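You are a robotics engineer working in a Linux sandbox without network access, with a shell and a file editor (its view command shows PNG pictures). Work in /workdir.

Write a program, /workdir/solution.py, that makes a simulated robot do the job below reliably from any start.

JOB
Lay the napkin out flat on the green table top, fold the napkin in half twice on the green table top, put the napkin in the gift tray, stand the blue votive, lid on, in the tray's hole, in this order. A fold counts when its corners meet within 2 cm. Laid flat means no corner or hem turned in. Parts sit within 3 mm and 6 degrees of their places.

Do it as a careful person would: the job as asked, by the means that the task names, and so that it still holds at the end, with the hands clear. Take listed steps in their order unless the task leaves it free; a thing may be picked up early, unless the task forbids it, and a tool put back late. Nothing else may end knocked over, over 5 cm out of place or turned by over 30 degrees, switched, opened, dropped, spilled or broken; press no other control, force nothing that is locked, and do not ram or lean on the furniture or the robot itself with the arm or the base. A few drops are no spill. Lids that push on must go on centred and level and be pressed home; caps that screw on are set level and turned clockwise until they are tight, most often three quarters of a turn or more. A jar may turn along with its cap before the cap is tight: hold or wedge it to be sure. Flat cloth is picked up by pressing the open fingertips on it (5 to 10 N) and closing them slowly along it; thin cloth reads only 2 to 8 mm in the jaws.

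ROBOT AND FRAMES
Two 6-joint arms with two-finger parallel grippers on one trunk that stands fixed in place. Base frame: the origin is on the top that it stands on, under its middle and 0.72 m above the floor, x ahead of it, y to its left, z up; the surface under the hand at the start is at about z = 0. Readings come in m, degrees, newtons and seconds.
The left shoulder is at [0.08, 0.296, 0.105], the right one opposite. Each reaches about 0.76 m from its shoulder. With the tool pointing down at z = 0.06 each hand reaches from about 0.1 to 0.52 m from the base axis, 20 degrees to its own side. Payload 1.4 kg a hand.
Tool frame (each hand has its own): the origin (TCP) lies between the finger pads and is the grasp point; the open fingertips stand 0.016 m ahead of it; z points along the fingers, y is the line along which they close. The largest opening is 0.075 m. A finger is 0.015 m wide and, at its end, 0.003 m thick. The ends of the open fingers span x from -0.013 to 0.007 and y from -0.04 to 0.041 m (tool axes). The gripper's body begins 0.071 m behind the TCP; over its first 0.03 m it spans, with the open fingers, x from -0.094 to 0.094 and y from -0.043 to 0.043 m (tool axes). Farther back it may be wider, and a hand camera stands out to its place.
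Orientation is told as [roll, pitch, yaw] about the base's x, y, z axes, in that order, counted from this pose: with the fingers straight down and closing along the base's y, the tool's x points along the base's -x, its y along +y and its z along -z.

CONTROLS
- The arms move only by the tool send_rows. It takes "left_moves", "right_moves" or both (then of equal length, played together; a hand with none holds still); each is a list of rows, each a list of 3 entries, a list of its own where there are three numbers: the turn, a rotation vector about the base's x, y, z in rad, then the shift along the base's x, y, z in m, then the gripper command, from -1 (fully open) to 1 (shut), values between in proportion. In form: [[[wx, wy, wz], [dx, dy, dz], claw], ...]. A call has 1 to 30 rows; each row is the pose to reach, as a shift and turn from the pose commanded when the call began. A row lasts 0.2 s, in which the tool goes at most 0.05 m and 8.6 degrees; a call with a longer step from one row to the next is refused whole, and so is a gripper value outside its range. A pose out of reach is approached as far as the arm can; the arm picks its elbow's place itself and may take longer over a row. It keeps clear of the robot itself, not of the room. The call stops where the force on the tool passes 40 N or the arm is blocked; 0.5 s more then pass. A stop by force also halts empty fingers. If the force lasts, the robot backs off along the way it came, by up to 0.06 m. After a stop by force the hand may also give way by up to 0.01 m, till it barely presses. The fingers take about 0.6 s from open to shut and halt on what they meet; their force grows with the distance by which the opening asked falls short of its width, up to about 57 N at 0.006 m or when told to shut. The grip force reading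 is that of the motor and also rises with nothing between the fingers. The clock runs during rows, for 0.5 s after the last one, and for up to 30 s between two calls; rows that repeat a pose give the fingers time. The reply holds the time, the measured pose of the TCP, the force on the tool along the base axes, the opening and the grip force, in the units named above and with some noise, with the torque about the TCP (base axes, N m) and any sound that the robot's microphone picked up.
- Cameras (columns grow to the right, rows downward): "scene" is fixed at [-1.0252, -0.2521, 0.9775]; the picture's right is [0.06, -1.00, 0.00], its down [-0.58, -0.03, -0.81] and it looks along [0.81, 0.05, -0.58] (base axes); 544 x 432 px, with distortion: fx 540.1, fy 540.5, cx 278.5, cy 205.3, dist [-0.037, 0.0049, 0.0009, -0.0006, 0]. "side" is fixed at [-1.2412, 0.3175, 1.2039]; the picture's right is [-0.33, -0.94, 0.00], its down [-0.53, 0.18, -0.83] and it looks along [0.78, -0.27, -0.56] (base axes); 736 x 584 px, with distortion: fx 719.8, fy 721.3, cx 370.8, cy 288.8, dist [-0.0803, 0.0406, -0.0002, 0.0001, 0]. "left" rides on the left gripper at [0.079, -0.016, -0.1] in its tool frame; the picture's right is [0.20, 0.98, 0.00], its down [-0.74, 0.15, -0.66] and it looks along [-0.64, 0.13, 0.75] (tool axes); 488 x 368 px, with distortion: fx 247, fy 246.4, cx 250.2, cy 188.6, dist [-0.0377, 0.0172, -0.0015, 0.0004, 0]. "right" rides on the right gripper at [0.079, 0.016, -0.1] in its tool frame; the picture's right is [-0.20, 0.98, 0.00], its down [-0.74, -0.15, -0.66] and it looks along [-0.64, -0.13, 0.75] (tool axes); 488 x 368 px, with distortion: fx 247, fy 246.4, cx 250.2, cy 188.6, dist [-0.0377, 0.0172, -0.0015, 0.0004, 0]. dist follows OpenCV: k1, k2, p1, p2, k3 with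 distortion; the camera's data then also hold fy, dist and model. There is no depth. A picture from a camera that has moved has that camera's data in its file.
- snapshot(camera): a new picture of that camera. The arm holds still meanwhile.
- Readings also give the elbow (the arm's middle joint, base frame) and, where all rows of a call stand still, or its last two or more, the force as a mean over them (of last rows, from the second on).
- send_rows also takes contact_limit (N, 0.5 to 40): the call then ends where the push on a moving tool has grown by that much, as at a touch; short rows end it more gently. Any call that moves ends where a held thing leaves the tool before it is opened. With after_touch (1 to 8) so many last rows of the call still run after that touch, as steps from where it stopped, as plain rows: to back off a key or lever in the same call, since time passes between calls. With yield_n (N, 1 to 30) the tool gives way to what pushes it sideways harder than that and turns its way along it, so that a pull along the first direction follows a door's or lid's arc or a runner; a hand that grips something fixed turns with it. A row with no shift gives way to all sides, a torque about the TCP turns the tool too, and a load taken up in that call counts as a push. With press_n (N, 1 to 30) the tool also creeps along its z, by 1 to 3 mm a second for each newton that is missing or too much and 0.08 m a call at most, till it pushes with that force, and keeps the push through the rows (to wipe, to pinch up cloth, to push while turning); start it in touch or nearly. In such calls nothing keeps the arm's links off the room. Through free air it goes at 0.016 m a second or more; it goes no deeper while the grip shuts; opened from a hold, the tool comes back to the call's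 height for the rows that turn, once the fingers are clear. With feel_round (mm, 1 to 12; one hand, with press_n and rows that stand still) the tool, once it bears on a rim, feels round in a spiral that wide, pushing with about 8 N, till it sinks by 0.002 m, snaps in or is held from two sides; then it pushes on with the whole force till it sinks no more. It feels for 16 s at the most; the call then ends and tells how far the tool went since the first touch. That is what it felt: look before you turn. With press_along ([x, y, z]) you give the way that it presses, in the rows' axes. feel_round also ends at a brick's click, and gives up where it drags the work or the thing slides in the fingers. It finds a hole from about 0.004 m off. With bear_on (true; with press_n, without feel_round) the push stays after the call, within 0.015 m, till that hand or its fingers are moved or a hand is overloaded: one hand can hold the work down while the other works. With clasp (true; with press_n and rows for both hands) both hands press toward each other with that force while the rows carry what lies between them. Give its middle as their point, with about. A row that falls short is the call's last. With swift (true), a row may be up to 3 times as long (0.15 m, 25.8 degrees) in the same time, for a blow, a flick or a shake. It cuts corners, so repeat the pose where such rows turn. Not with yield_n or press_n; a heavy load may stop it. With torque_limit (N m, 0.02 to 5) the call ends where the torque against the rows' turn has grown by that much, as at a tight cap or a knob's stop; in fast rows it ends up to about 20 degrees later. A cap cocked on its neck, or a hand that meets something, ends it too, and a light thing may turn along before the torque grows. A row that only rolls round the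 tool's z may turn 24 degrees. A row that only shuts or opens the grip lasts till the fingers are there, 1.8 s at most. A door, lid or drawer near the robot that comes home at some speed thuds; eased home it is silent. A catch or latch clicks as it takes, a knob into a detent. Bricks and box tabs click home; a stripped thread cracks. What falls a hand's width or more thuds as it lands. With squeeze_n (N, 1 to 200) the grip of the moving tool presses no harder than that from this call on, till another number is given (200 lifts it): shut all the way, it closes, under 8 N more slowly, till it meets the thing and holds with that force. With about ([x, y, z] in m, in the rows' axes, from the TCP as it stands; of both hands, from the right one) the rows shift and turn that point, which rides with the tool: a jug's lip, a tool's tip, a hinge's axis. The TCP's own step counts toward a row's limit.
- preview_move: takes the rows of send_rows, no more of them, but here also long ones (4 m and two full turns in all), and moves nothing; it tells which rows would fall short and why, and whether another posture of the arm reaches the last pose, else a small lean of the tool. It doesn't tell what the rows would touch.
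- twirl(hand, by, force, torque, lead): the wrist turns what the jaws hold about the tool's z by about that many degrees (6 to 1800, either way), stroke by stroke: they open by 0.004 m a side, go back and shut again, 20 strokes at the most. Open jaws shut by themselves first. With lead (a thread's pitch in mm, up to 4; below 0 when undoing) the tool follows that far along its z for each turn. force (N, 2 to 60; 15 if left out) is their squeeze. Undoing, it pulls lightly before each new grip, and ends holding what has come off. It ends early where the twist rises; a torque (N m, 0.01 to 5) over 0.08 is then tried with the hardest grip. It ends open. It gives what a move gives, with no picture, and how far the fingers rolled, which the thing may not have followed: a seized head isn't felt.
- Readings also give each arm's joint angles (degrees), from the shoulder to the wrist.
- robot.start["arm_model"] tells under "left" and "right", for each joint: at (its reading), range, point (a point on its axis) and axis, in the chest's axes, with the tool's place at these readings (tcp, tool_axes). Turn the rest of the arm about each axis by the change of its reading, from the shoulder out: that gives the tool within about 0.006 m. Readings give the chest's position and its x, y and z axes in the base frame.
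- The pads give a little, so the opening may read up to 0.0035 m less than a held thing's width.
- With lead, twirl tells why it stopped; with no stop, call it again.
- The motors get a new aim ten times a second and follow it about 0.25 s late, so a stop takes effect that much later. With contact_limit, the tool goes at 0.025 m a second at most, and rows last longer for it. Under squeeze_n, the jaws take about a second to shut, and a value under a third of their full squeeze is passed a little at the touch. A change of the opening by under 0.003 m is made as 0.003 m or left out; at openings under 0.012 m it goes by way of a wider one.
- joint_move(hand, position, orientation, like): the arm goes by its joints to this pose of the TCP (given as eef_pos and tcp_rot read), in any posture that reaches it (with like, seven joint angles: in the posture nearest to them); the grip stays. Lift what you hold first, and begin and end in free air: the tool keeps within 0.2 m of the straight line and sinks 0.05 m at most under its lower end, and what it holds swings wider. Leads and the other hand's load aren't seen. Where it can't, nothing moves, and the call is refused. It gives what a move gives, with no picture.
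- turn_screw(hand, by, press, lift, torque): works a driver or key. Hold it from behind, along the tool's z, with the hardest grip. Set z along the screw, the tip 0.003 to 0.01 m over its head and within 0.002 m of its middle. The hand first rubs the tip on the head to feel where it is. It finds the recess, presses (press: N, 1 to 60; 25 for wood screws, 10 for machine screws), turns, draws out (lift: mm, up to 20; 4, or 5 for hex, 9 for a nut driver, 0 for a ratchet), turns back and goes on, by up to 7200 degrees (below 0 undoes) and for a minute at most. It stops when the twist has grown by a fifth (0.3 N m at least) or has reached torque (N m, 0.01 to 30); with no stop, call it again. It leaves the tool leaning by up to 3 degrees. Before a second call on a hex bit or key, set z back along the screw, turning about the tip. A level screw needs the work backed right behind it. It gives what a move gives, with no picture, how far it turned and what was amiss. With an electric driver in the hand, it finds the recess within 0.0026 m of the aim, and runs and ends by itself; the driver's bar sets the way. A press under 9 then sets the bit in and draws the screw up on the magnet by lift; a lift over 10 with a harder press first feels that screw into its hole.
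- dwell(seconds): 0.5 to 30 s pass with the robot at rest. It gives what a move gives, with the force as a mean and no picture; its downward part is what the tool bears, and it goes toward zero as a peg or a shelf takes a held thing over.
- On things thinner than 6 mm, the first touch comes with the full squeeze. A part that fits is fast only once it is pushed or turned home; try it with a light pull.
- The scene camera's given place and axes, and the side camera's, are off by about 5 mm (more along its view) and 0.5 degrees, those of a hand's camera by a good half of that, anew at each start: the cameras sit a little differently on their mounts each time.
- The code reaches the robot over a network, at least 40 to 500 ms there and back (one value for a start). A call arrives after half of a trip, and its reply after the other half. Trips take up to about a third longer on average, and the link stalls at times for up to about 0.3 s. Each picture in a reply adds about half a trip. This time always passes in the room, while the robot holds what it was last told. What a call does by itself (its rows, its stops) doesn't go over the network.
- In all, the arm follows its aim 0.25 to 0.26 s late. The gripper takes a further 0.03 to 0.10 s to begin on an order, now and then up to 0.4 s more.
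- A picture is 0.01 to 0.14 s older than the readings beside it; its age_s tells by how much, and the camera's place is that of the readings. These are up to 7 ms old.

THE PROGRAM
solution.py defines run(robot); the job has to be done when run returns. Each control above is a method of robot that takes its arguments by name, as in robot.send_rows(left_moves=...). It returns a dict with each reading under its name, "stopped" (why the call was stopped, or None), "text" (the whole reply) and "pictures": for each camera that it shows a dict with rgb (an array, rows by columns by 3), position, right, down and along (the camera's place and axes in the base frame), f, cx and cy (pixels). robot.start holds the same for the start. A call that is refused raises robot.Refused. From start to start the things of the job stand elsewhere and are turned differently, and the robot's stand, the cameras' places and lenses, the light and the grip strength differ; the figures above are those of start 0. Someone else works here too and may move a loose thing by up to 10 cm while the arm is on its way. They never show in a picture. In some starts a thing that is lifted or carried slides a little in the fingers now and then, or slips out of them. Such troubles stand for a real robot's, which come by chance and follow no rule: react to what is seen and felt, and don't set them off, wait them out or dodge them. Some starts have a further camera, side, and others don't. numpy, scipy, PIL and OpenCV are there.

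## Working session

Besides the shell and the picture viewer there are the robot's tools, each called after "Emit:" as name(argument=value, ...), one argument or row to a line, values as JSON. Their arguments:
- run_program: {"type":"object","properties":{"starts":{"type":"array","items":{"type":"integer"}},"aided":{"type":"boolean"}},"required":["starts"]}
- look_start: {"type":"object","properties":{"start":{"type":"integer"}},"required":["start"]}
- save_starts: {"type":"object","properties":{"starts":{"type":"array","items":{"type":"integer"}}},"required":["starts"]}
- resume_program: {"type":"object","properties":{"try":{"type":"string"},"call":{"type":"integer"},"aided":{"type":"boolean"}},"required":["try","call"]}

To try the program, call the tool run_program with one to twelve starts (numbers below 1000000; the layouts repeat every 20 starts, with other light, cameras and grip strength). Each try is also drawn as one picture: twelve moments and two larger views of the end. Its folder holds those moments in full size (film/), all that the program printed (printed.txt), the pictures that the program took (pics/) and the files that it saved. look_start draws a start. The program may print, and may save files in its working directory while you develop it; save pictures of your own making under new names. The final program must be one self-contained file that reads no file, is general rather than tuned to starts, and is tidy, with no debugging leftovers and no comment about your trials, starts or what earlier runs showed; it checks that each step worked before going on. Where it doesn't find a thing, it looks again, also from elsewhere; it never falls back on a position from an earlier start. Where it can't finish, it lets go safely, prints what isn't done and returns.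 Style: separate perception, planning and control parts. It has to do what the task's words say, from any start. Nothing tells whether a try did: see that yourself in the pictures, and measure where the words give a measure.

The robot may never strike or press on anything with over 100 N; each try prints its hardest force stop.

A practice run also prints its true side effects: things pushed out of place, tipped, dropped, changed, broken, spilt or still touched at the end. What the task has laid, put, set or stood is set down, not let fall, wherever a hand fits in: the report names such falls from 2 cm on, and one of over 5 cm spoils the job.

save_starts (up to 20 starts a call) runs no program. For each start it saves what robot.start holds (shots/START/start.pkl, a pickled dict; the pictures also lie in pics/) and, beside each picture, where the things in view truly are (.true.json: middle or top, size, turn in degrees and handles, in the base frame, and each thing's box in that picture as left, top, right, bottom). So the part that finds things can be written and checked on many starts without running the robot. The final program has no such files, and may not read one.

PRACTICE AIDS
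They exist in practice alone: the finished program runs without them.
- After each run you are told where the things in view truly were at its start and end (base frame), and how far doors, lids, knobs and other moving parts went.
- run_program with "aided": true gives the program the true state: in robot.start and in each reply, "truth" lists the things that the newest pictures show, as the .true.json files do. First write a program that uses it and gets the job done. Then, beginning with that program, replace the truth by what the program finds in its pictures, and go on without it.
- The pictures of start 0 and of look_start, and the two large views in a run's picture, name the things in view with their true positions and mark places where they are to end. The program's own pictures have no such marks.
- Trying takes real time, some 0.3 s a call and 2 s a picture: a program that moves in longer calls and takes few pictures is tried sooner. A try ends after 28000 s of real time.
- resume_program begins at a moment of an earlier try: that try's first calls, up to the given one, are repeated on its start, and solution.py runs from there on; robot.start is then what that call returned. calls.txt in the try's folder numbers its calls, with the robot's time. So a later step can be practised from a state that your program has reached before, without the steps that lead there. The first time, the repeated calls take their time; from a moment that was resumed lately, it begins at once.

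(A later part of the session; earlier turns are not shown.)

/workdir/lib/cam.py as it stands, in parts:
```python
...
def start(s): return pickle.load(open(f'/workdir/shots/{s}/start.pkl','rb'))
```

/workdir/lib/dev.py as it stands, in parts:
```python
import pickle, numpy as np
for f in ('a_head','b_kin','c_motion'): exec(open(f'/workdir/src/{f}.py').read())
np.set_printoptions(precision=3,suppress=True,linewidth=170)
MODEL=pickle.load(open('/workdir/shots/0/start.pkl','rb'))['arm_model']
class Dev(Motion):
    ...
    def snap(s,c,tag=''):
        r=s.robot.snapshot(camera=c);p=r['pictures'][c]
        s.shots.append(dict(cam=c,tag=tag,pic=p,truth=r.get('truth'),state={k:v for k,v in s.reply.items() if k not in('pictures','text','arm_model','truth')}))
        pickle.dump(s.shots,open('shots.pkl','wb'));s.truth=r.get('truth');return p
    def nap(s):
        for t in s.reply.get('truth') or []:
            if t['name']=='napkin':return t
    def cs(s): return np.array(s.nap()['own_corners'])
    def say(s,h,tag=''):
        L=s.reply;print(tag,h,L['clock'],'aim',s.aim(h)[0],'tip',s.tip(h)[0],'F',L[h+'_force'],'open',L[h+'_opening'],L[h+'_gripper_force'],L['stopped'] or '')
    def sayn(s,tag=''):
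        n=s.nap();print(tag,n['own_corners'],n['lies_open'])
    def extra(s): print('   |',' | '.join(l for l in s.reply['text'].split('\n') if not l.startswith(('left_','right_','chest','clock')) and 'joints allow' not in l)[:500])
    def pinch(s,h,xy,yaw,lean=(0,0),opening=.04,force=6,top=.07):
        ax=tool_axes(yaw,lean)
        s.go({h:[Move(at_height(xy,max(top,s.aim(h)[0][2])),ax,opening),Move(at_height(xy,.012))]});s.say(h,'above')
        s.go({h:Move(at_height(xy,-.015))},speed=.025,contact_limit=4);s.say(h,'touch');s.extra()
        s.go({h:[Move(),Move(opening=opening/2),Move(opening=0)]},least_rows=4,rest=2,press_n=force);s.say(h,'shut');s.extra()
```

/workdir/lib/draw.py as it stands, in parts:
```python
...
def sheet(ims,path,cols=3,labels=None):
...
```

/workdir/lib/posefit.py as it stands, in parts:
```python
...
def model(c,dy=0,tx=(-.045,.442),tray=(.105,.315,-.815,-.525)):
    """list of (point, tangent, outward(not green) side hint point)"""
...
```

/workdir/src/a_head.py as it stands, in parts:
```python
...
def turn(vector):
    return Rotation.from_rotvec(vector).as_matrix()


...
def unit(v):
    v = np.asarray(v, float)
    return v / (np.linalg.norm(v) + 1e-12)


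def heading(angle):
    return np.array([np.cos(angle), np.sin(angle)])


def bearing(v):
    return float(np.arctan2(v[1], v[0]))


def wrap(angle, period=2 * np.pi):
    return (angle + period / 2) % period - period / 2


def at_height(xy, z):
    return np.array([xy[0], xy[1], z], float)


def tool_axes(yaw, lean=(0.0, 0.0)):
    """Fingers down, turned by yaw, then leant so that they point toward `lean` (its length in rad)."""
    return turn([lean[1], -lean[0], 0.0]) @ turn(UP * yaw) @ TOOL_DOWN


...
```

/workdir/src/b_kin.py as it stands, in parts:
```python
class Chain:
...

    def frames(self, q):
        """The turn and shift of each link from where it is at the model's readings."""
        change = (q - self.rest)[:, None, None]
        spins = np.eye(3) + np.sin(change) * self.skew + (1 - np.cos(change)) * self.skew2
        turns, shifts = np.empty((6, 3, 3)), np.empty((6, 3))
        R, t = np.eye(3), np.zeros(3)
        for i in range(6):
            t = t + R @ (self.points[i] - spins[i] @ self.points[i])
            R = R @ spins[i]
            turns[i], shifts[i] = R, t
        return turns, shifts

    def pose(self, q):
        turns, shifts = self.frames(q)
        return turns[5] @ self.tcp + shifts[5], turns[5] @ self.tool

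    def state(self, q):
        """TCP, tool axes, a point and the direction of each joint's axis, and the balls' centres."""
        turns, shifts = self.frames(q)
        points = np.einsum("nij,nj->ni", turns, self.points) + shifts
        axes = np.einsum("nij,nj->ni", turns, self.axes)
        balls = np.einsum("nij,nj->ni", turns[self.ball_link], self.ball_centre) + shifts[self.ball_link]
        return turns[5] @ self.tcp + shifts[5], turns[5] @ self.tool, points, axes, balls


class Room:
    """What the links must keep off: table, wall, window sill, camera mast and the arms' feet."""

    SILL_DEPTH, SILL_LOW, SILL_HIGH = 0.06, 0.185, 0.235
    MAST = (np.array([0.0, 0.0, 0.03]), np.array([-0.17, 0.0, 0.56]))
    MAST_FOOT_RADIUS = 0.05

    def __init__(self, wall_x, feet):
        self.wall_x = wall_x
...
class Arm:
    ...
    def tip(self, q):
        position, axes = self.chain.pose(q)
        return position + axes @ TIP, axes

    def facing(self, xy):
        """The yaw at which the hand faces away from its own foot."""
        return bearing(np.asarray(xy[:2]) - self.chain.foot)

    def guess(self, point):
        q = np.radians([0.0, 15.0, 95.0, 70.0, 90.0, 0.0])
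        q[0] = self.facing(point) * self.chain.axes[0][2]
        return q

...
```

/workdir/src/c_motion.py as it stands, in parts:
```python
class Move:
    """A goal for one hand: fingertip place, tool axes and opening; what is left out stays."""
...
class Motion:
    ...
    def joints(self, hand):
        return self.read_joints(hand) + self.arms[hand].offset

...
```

View /workdir/view/a.png

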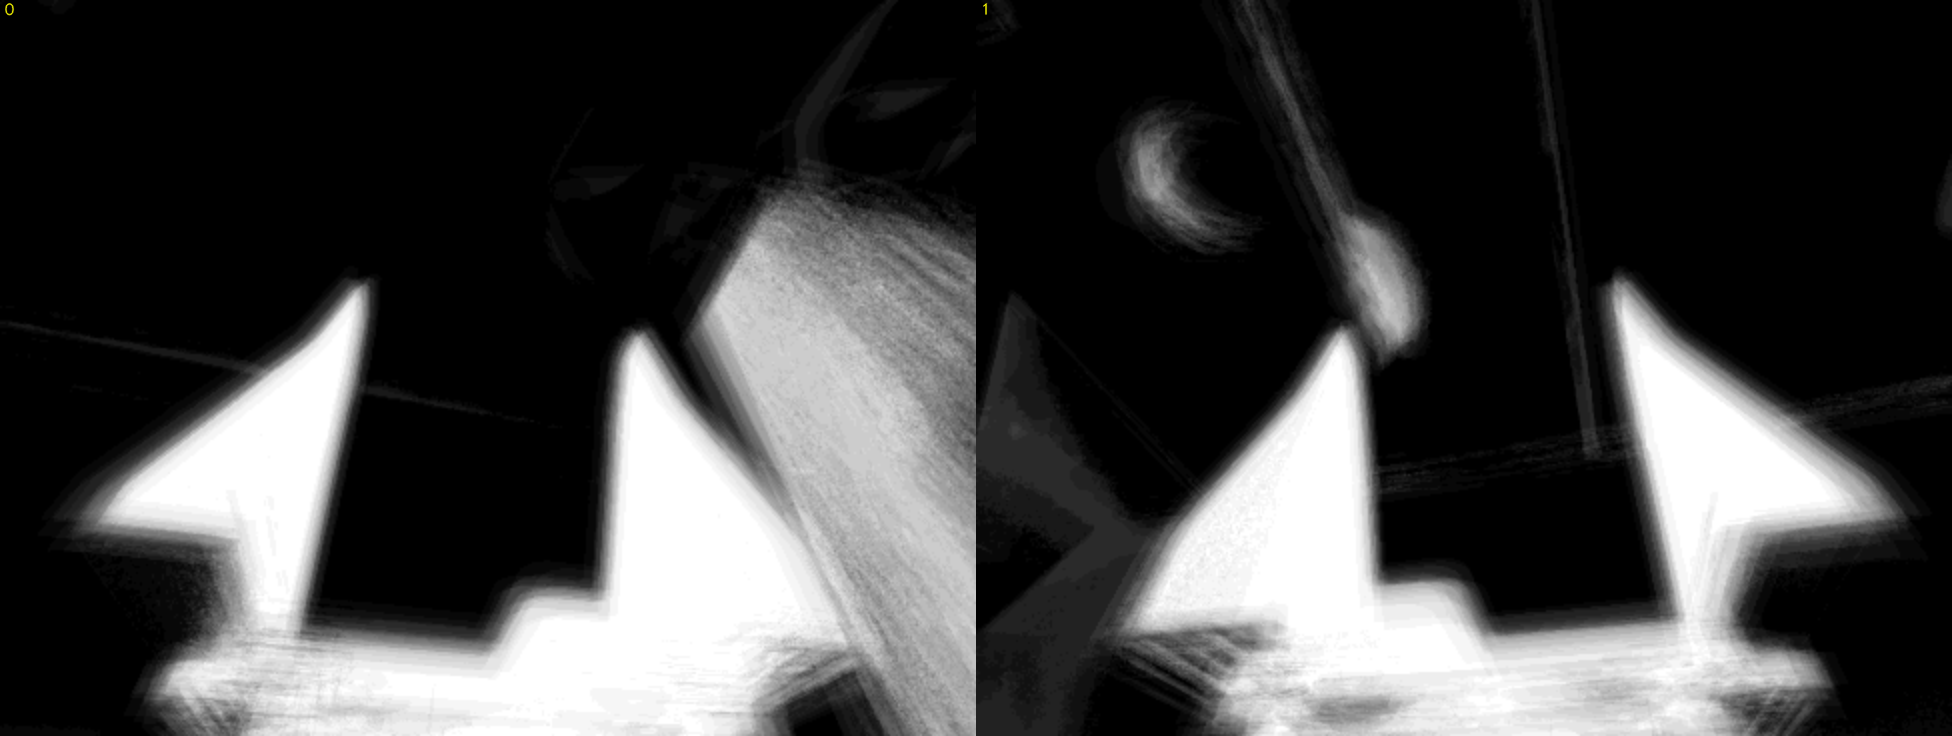

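```bash
cd /workdir; cat > src/d_camera.py <<'EOF'
class View:
    """A picture with its camera's place, axes (rows: right, down, along) and lens."""

    def __init__(self, picture):
        self.rgb = picture["rgb"]
        self.place = np.array(picture["position"], float)
        u, _, vt = np.linalg.svd(np.array([picture["right"], picture["down"], picture["along"]], float))
        self.axes = u @ vt
        self.lens = np.array([[picture["f"], 0, picture["cx"]],
                              [0, picture.get("fy", picture["f"]), picture["cy"]], [0, 0, 1.0]])
        self.dist = np.array(picture.get("dist", np.zeros(5)), float)
        self.size = np.array(self.rgb.shape[1::-1])
        self.free = np.ones(self.rgb.shape[:2], bool)    # pixels that no part of the robot covers

    def pixels(self, local):
        """Pixels of points given in the camera's axes; far outside the picture for those out of view."""
        depth = np.maximum(local[..., 2], 1e-4)
        x, y = local[..., 0] / depth, local[..., 1] / depth
        r2 = np.minimum(x * x + y * y, 2.5)
        k1, k2, p1, p2, k3 = self.dist
        grow = 1 + r2 * (k1 + r2 * (k2 + r2 * k3))
        xc, yc = np.clip(x, -2, 2), np.clip(y, -2, 2)
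        u = x * grow + 2 * p1 * xc * yc + p2 * (r2 + 2 * xc * xc)
        v = y * grow + p1 * (r2 + 2 * yc * yc) + 2 * p2 * xc * yc
        return np.clip(np.stack([u, v], -1) * self.lens[[0, 1], [0, 1]] + self.lens[:2, 2], -4000, 4000)

    def project(self, points):
        return self.pixels((np.asarray(points, float) - self.place) @ self.axes.T)

    def rays(self, pixels):
        flat = cv2.undistortPoints(np.asarray(pixels, float).reshape(-1, 1, 2), self.lens, self.dist)[:, 0]
        return np.c_[flat, np.ones(len(flat))] @ self.axes

    def on_level(self, pixels, z=0.0):
        rays = self.rays(pixels)
        return self.place + rays * ((z - self.place[2]) / np.minimum(rays[:, 2], -1e-3))[:, None]

    def shows(self, pixels, border=2):
        inside = np.all((pixels >= border) & (pixels <= self.size - 1 - border), axis=-1)
        index = np.clip(np.rint(pixels).astype(int), 0, self.size - 1)
        return inside & self.free[index[..., 1], index[..., 0]]

    def cover_balls(self, centres, radii):
        covered = np.zeros(self.free.shape, np.uint8)
        ring = np.array([heading(a) for a in np.linspace(0, 2 * np.pi, 12, endpoint=False)])
        for centre, radius in zip(centres, radii):
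            local = self.axes @ (centre - self.place)
            if local[2] > 0.03:
                across = unit(np.cross(local, [0.0, 1.0, 0.0]))
                outline = local + 1.1 * radius * ring @ np.array([across, unit(np.cross(local, across))])
                cv2.fillConvexPoly(covered, cv2.convexHull(self.pixels(outline).astype(np.int32)), 1)
        self.free &= covered == 0


class HandCamera:
    """Where a hand's camera sits on the tool, and what the gripper hides from it."""

    def __init__(self, view, tool_position, tool_axes_read):
        self.model = view
        self.place = tool_axes_read.T @ (view.place - tool_position)
        self.axes = view.axes @ tool_axes_read
        self.error = np.zeros(6)       # shift and turn of the mount, from calibration

    def mount(self, error=None):
        error = self.error if error is None else error
        return self.place + error[:3], self.axes @ turn(error[3:]).T

    def tool_pixels(self, points, error=None):
        place, axes = self.mount(error)
        return self.model.pixels((np.asarray(points, float) - place) @ axes.T)

    def free_pixels(self, opening, margin=7):
        covered = np.zeros(self.model.free.shape, np.uint8)
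        parts = [np.array([[x, y, z] for x in (0.008, -0.09) for y in (-0.052, 0.052) for z in (-0.066, -0.09)])]
        for side in (-1, 1):
            finger = np.array([[0.004, 0.0, 0.015], [0.004, 0.002, 0.015], [-0.010, 0.0, 0.016],
                               [0.006, 0.031, -0.052], [0.006, 0.0, -0.066], [0.006, 0.031, -0.066],
                               [-0.05, 0.0, -0.06], [-0.05, 0.03, -0.06]])
            parts.append((finger + [0, opening / 2, 0]) * [1, side, 1])
        for part in parts:
            cv2.fillConvexPoly(covered, cv2.convexHull(self.tool_pixels(part).astype(np.int32)), 1)
        return cv2.dilate(covered, np.ones((2 * margin + 1, 2 * margin + 1), np.uint8)) == 0
EOF
cat > /tmp/v.py <<'EOF'
import sys; sys.path.insert(0,'/workdir/lib')
from draw import sheet; from cam import start; import pickle
for f in ('a_head','b_kin','c_motion','d_camera'): exec(open(f'/workdir/src/{f}.py').read())
ims=[]
def rd(s,h): return np.array(s[h+'_eef_pos']),Rotation.from_euler('xyz',s[h+'_tcp_rot'],degrees=True).as_matrix()@TOOL_DOWN
S=pickle.load(open('runs/005_start0/shots.pkl','rb'))
for h,st,pic in[(h,start(s),start(s)['pictures'][h]) for s in(0,3) for h in HANDS]+[('left',S[i]['state'],S[i]['pic']) for i in(0,6)]:
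    v=View(pic);hc=HandCamera(v,*rd(st,h));print(hc.place)
    m=hc.free_pixels(st[h+'_opening'],0);im=v.rgb.copy()
    im[cv2.morphologyEx(m.astype(np.uint8),cv2.MORPH_GRADIENT,np.ones((2,2)))>0]=(255,0,255);ims.append(im)
sheet(ims,'view/a.png',3)
EOF
python3 /tmp/v.py
```

```text
[ 0.07924759 -0.01656383 -0.10037649]
[ 0.07915607  0.01592379 -0.1004    ]
[ 0.07927352 -0.0155884  -0.1002462 ]
[ 0.0799285   0.01608631 -0.09982823]
[ 0.07876502 -0.01704724 -0.10040036]
[ 0.07908743 -0.01674294 -0.10060885]
```

View /workdir/view/a.png

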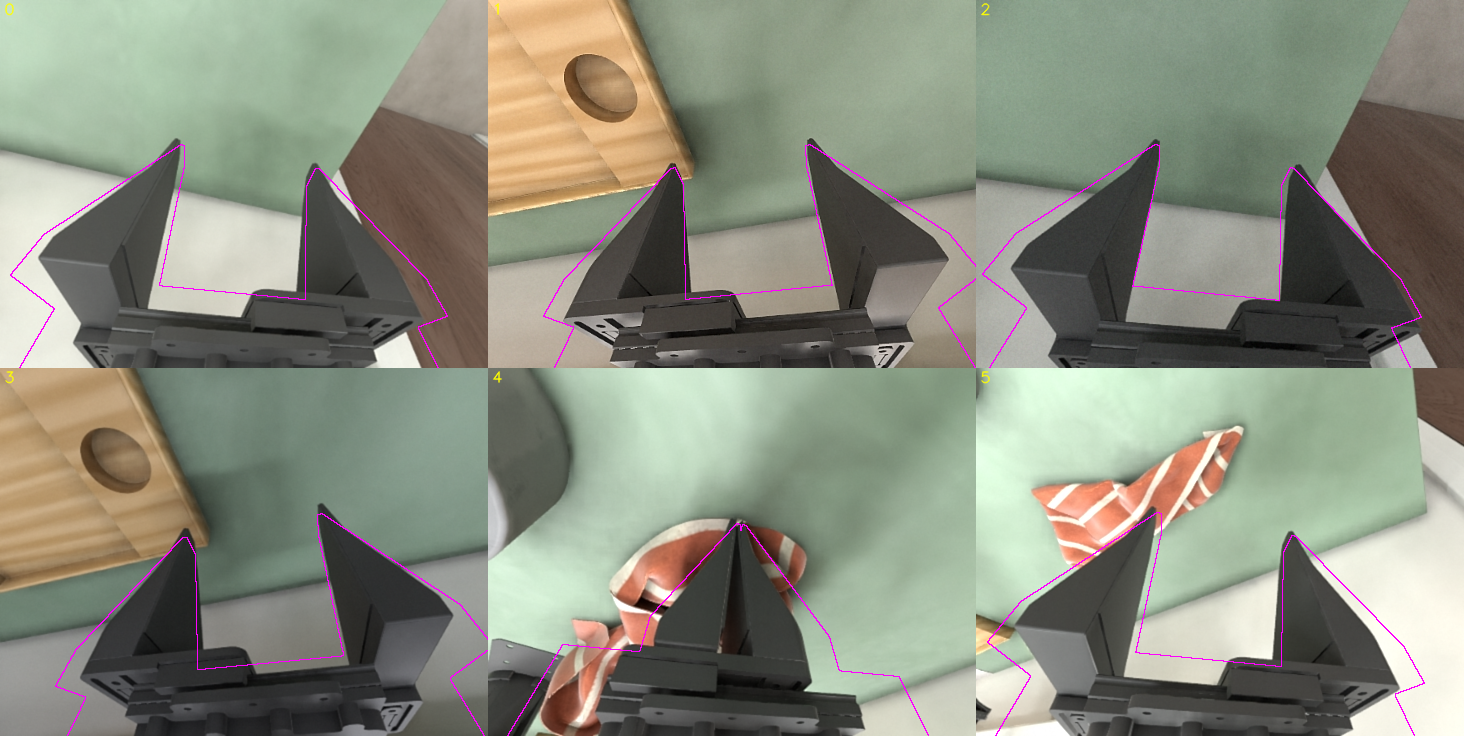

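```bash
cd /workdir; python3 - <<'EOF'
import re
s=open('src/b_kin.py').read()
old=s[s.index('    def frames(self, q):'):s.index('class Room:')]
new='''    def frames(self, q):
        """The turn and shift of each link from where it is at the model's readings; q may be a stack."""
        change = (q - self.rest)[..., None, None]
        spins = np.eye(3) + np.sin(change) * self.skew + (1 - np.cos(change)) * self.skew2
        slides = self.points[:, :, None] - spins @ self.points[:, :, None]
        turns, shifts = spins.copy(), slides.copy()
        for i in range(1, 6):
            shifts[..., i, :, :] = shifts[..., i - 1, :, :] + turns[..., i - 1, :, :] @ slides[..., i, :, :]
            turns[..., i, :, :] = turns[..., i - 1, :, :] @ spins[..., i, :, :]
        return turns, shifts[..., 0]

    def pose(self, q):
        turns, shifts = self.frames(q)
        return turns[..., 5, :, :] @ self.tcp + shifts[..., 5, :], turns[..., 5, :, :] @ self.tool

    def state(self, q):
        """TCP, tool axes, a point and the direction of each joint's axis, and the balls' centres."""
        turns, shifts = self.frames(q)
        points = (turns @ self.points[:, :, None])[..., 0] + shifts
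        axes = (turns @ self.axes[:, :, None])[..., 0]
        balls = (turns[..., self.ball_link, :, :] @ self.ball_centre[:, :, None])[..., 0] + shifts[..., self.ball_link, :]
        hand = turns[..., 5, :, :]
        return hand @ self.tcp + shifts[..., 5, :], hand @ self.tool, points, axes, balls


'''
s=s.replace(old,new)
open('src/b_kin.py','w').write(s)
s=open('src/d_camera.py').read()
s=s.replace("[[0.004, 0.0, 0.015], [0.004, 0.002, 0.015], [-0.010, 0.0, 0.016],","[[0.005, 0.0, 0.018], [0.005, 0.002, 0.018], [-0.010, 0.0, 0.016],").replace("[0.006, 0.031, -0.052], [0.006, 0.0, -0.066], [0.006, 0.031, -0.066],","[0.005, 0.028, -0.052], [0.005, 0.0, -0.066], [0.005, 0.028, -0.066],")
open('src/d_camera.py','w').write(s)
EOF
cat > src/e_viewplan.py <<'EOF'
def disc_points(centre, radius, z=0.0):
    ring = [np.asarray(centre[:2]) + r * heading(a) for r, n in ((radius, 12), (radius / 2, 6))
            for a in np.linspace(0, 2 * np.pi, n, endpoint=False)]
    return np.array([at_height(p, z) for p in ring + [centre]])


def best_lookout(arm, camera, targets, q_now, others, lowest=0.10, sharp=900.0):
    """Joint angles from which the hand's camera sees most of `targets`, large and from above.
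    `others` are balls (centres, radii) to keep away from, which may also block the sight;
    `sharp` is the resolution in pixels a metre beyond which nothing is gained."""
    chain, view = arm.chain, camera.model
    free = camera.free_pixels(FULL_OPENING, margin=9).astype(np.uint8)
    free[[0, -1]], free[:, [0, -1]] = 0, 0
    room = cv2.distanceTransform(free, cv2.DIST_L2, 3) - cv2.distanceTransform(1 - free, cv2.DIST_L2, 3)
    mount_place, mount_axes = camera.mount()
    moving, hand, upper = chain.ball_link >= 2, chain.ball_link == 5, chain.ball_link == 1

    def worth(q):
        position, axes, _, _, balls = chain.state(q)
        place = position + axes @ mount_place
        sight = targets - place[:, None]
        pixels = view.pixels(sight @ axes @ mount_axes.T)
        index = np.clip(np.rint(pixels).astype(int), 0, view.size - 1)
        inside = room[index[..., 1], index[..., 0]] - np.abs(pixels - index).sum(-1)
        distance = np.linalg.norm(sight, axis=2)
        steep = np.clip(-sight[..., 2] / distance, 0, 1)
        quality = np.minimum(view.lens[0, 0] * steep / distance / sharp, 1.0) ** 0.6 * steep
        reach = np.einsum("nbk,ntk->nbt", others[0] - place[:, None], sight / distance[..., None])
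        aside = np.sum((others[0] - place[:, None]) ** 2, -1)[..., None] - reach ** 2
        blocked = np.any((aside < others[1][:, None] ** 2) & (reach > 0) & (reach < distance[:, None]), axis=1)
        value = np.mean(quality * ~blocked * np.clip(inside / 14, 0, 1) + 0.001 * np.minimum(inside, 0).clip(-200), 1)
        gaps = arm.room.gaps(balls[:, moving].reshape(-1, 3))[0].min(1).reshape(len(q), -1) - chain.ball_radius[moving]
        own = np.linalg.norm(balls[:, hand, None] - balls[:, None, upper], axis=3) \
            - chain.ball_radius[hand, None] - chain.ball_radius[upper]
        other = np.linalg.norm(balls[:, :, None] - others[0], axis=3) - chain.ball_radius[:, None] - others[1]
        low = np.minimum((position + axes @ TIP)[:, 2] - 0.04 * np.abs(axes[:, 2, 1]), place[:, 2] - 0.03)
        tight = np.maximum.reduce([0.025 - gaps.min(1), 0.025 - own.min((1, 2)), 0.045 - other.min((1, 2)),
                                   lowest - low, 0.1 * (axes[:, 2, 2] + 0.45), np.zeros(len(q))])
        return value - 20 * tight - 0.02 * np.abs(q - q_now).max(1)

    random = np.random.default_rng(0)
    low, high = chain.low + np.radians(4) + arm.offset, chain.high - np.radians(4) + arm.offset
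    low[2] = np.radians(36)
    middle = arm.guess(targets.mean(0)) + np.radians([0, -10, -15, 0, 0, 0])
    pool = np.clip(middle + random.normal(size=(2500, 6)) * np.radians([30, 25, 25, 20, 25, 70]), low, high)
    for spread in (14, 9, 6, 4, 2.5, 1.5):
        best = pool[np.argsort(-worth(pool))[:16]]
        scatter = random.normal(size=(480, 6)) * np.radians(spread) * [0.7, 0.7, 0.7, 1, 1, 2]
        pool = np.vstack([best, np.clip(np.repeat(best, 30, 0) + scatter, low, high)])
    return pool[np.argmax(worth(pool))]
EOF
python3 - <<'EOF'
s=open('/workdir/lib/dev.py').read()
s=s.replace("('a_head','b_kin','c_motion')","('a_head','b_kin','c_motion','d_camera','e_viewplan')")
s=s.replace("MODEL=pickle.load(open('/workdir/shots/0/start.pkl','rb'))['arm_model']","S0=pickle.load(open('/workdir/shots/0/start.pkl','rb'));MODEL=S0['arm_model']\ndef rd(s,h): return np.array(s[h+'_eef_pos']),Rotation.from_euler('xyz',s[h+'_tcp_rot'],degrees=True).as_matrix()@TOOL_DOWN\nCAM={h:HandCamera(View(S0['pictures'][h]),*rd(S0,h)) for h in HANDS}\nOTHER={'left':'right','right':'left'}\nR=np.radians")
s+='''    def balls(s,h):
        c=s.arms[h].chain;return c.state(s.joints(h))[4],c.ball_radius
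    def look(s,h,targets,tag='',**kw):
        q=best_lookout(s.arms[h],CAM[h],targets,s.joints(h),s.balls(OTHER[h]),**kw)
        p,ax=s.arms[h].tip(q);s.go({h:Move(p,ax,FULL_OPENING)});return s.snap(h,tag)
    def yaw_near(s,h,xy,yaw,either=False):
        f=s.arms[h].facing(xy);d=wrap(yaw-f,np.pi if either else 2*np.pi)
        return f+np.clip(d,-R(112),R(112))
'''
s=s.replace("s.say(h,'above')","").replace(";s.say(h,'touch');s.extra()","").replace(";s.say(h,'shut');s.extra()",";s.say(h,'shut')")
open('/workdir/lib/dev.py','w').write(s)
EOF
cat > /tmp/v.py <<'EOF'
import sys,time; sys.path.insert(0,'/workdir/lib')
from dev import *; from draw import sheet
class Fake: start=S0
m=Dev(Fake());ims=[]
sq=np.array([[x,y,0] for x in np.linspace(.06,.40,5) for y in np.linspace(-.17,.17,5)])
for h,T in (('left',sq),('right',sq),('left',sq[sq[:,1]>-.01]),('left',disc_points([.33,0],.07)),('right',disc_points([.22,-.12],.07)),('right',disc_points([.02,-.65],.06))):
    t=time.time();q=best_lookout(m.arms[h],CAM[h],T,m.joints(h),m.balls(OTHER[h]))
    p,ax=m.arms[h].chain.pose(q);pl,A=CAM[h].mount();print(time.time()-t,np.degrees(q).round(),p,'cam',p+ax@pl,'z',ax[:,2])
    im=np.dstack([CAM[h].free_pixels(.075).astype(np.uint8)*200]*3)
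    for u in CAM[h].tool_pixels((T-p)@ax):cv2.circle(im,tuple(u.astype(int)),3,(255,0,0),-1)
    ims.append(im)
sheet(ims,'view/a.png',3)
EOF
python3 /tmp/v.py
```

```text
0.13561725616455078 [ 30.  -8.  93.  67.  66. 112.] [0.299 0.042 0.274] cam [0.273 0.033 0.4  ] z [ 0.182 -0.566 -0.804]
0.10419058799743652 [ 33.  -2.  82.  72.  70. 114.] [ 0.312 -0.027  0.287] cam [ 0.285 -0.01   0.412] z [ 0.192  0.524 -0.83 ]
0.09434914588928223 [ 29. -17. 116.  66.  75. 110.] [0.254 0.101 0.165] cam [0.246 0.059 0.287] z [ 0.094 -0.341 -0.935]
0.10155820846557617 [  70.   17.   86.   76.  112. -107.] [ 0.282 -0.008  0.147] cam [ 0.319 -0.002  0.27 ] z [ 0.355  0.123 -0.927]
0.09895539283752441 [ 80. -15. 118.  79. 107. -99.] [ 0.185 -0.114  0.145] cam [ 0.231 -0.123  0.265] z [ 0.291 -0.072 -0.954]
0.09949040412902832 [-74.  24.  80.  84. 108. -73.] [ 0.068 -0.649  0.132] cam [ 0.026 -0.638  0.254] z [-0.332  0.032 -0.943]
```

View /workdir/view/a.png

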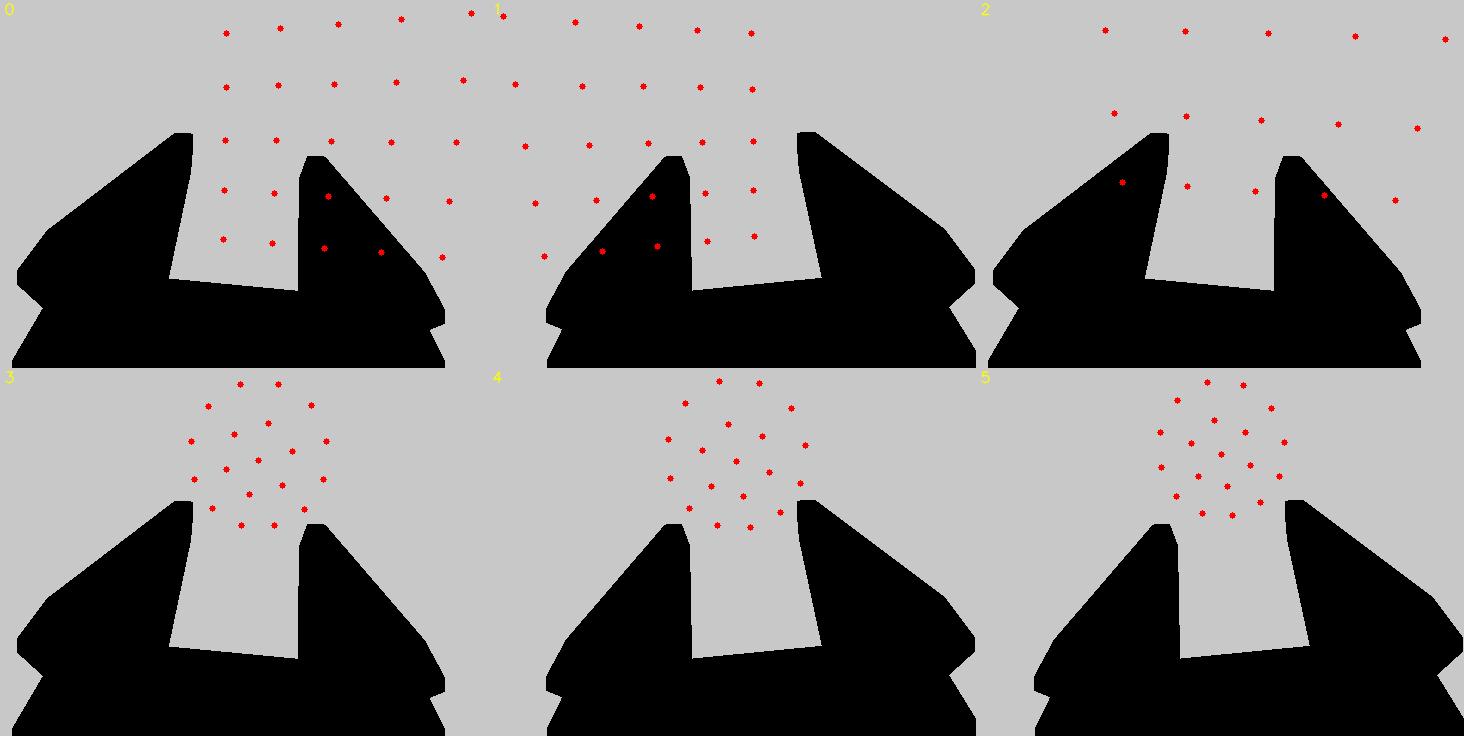

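```bash
cd /workdir; cat > solution.py <<'EOF'
import sys,time; sys.path.insert(0,'/workdir/lib')
from dev import *
L,Rr='left','right'
SQ=np.array([[x,y,0] for x in np.linspace(.06,.40,5) for y in np.linspace(-.17,.17,5)])
def run(robot):
    t=time.time();m=Dev(robot);n=m.nap()
    soft=(1,1,.5)
    def ax(h,p): return tool_axes(m.arms[h].facing(p))
    def mv(h,p,**k): return Move(p,ax(h,p),stiff=soft,**k)
    def grab(h,k,inward,d=.02):
        c=m.cs()[k][:2];p=c+unit(inward)*d
        m.pinch(h,p,m.yaw_near(h,p,bearing(inward),True),opening=.035)
        m.go({h:Move(m.tip(h)[0]+[0,0,.04])})
        print(' held',k,np.linalg.norm(m.cs()-m.tip(h)[0],axis=1),m.reply[h+'_opening'])
    Q=np.array(n['corners']);Q=Q[np.argsort(-Q[:,1])[:2]].mean(0)[:2];p=Q+unit(np.array(n['centre'][:2])-Q)*.015
    m.pinch(L,p,m.arms[L].facing(p))
    m.go({L:[Move(at_height(p,.12)),mv(L,[.24,-.10,.47])],Rr:[mv(Rr,[.26,-.33,.15])]},rest=2);print('hang',m.cs()[:,2]-m.tip(L)[0][2])
    m.go({L:[mv(L,[.24,-.07,.31]),mv(L,[.24,.19,.08])]},speed=.14);m.sayn('streak')
    c=m.cs();k=np.argmin(c[:,1]);m.look(Rr,disc_points(c[k]+[0,.03,0],.08),'streak')
    grab(Rr,k,(m.tip(L)[0]-c[k])[:2])
    D=min(np.linalg.norm(m.tip(L)[0]-m.tip(Rr)[0])+.02,.38);print('span',D)
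    def both(x,z,D): return {L:mv(L,[x,D/2,z]),Rr:mv(Rr,[x,-D/2,z])}
    def seq(*a): return {h:[s[h] for s in a] for h in HANDS}
    m.go(seq(both(.23,.15,D-.02),both(.22,.34,D)),rest=2);print('hang2',m.cs());m.snap('scene','tri')
    m.go(seq(both(.20,.22,D),both(.35,.03,D)),speed=.12);m.sayn('tri')
    m.go({L:[Move(opening=.04),Move(m.aim(L)[0]+[-.02,.02,.10])]},least_rows=4)
    c=m.cs();k2=np.argmin(c[:,0]);m.look(L,disc_points(c[k2]+[.03,0,0],.09),'tri')
    print('corners',k,k2,'ADJ' if (k-k2)%2 else 'OPP')
    grab(L,k2,np.array([1.,0]))
    m.go(seq(both(.24,.15,.22),both(.30,.35,.265)),rest=2);print('hang3',m.cs());m.snap('scene','sq')
    m.go(seq(both(.34,.29,.27),both(.085,.03,.27),both(.085,.006,.27)),speed=.12);m.sayn('laid')
    m.go({h:[Move(opening=.03),Move(m.aim(h)[0]+[0,0,.08]),mv(h,[.24,s*.3,.14],opening=.075)] for h,s in((L,1),(Rr,-1))},least_rows=4)
    m.look(L,SQ,'end');m.sayn('end');print(time.time()-t)
EOF
```

```text
(no output)
```

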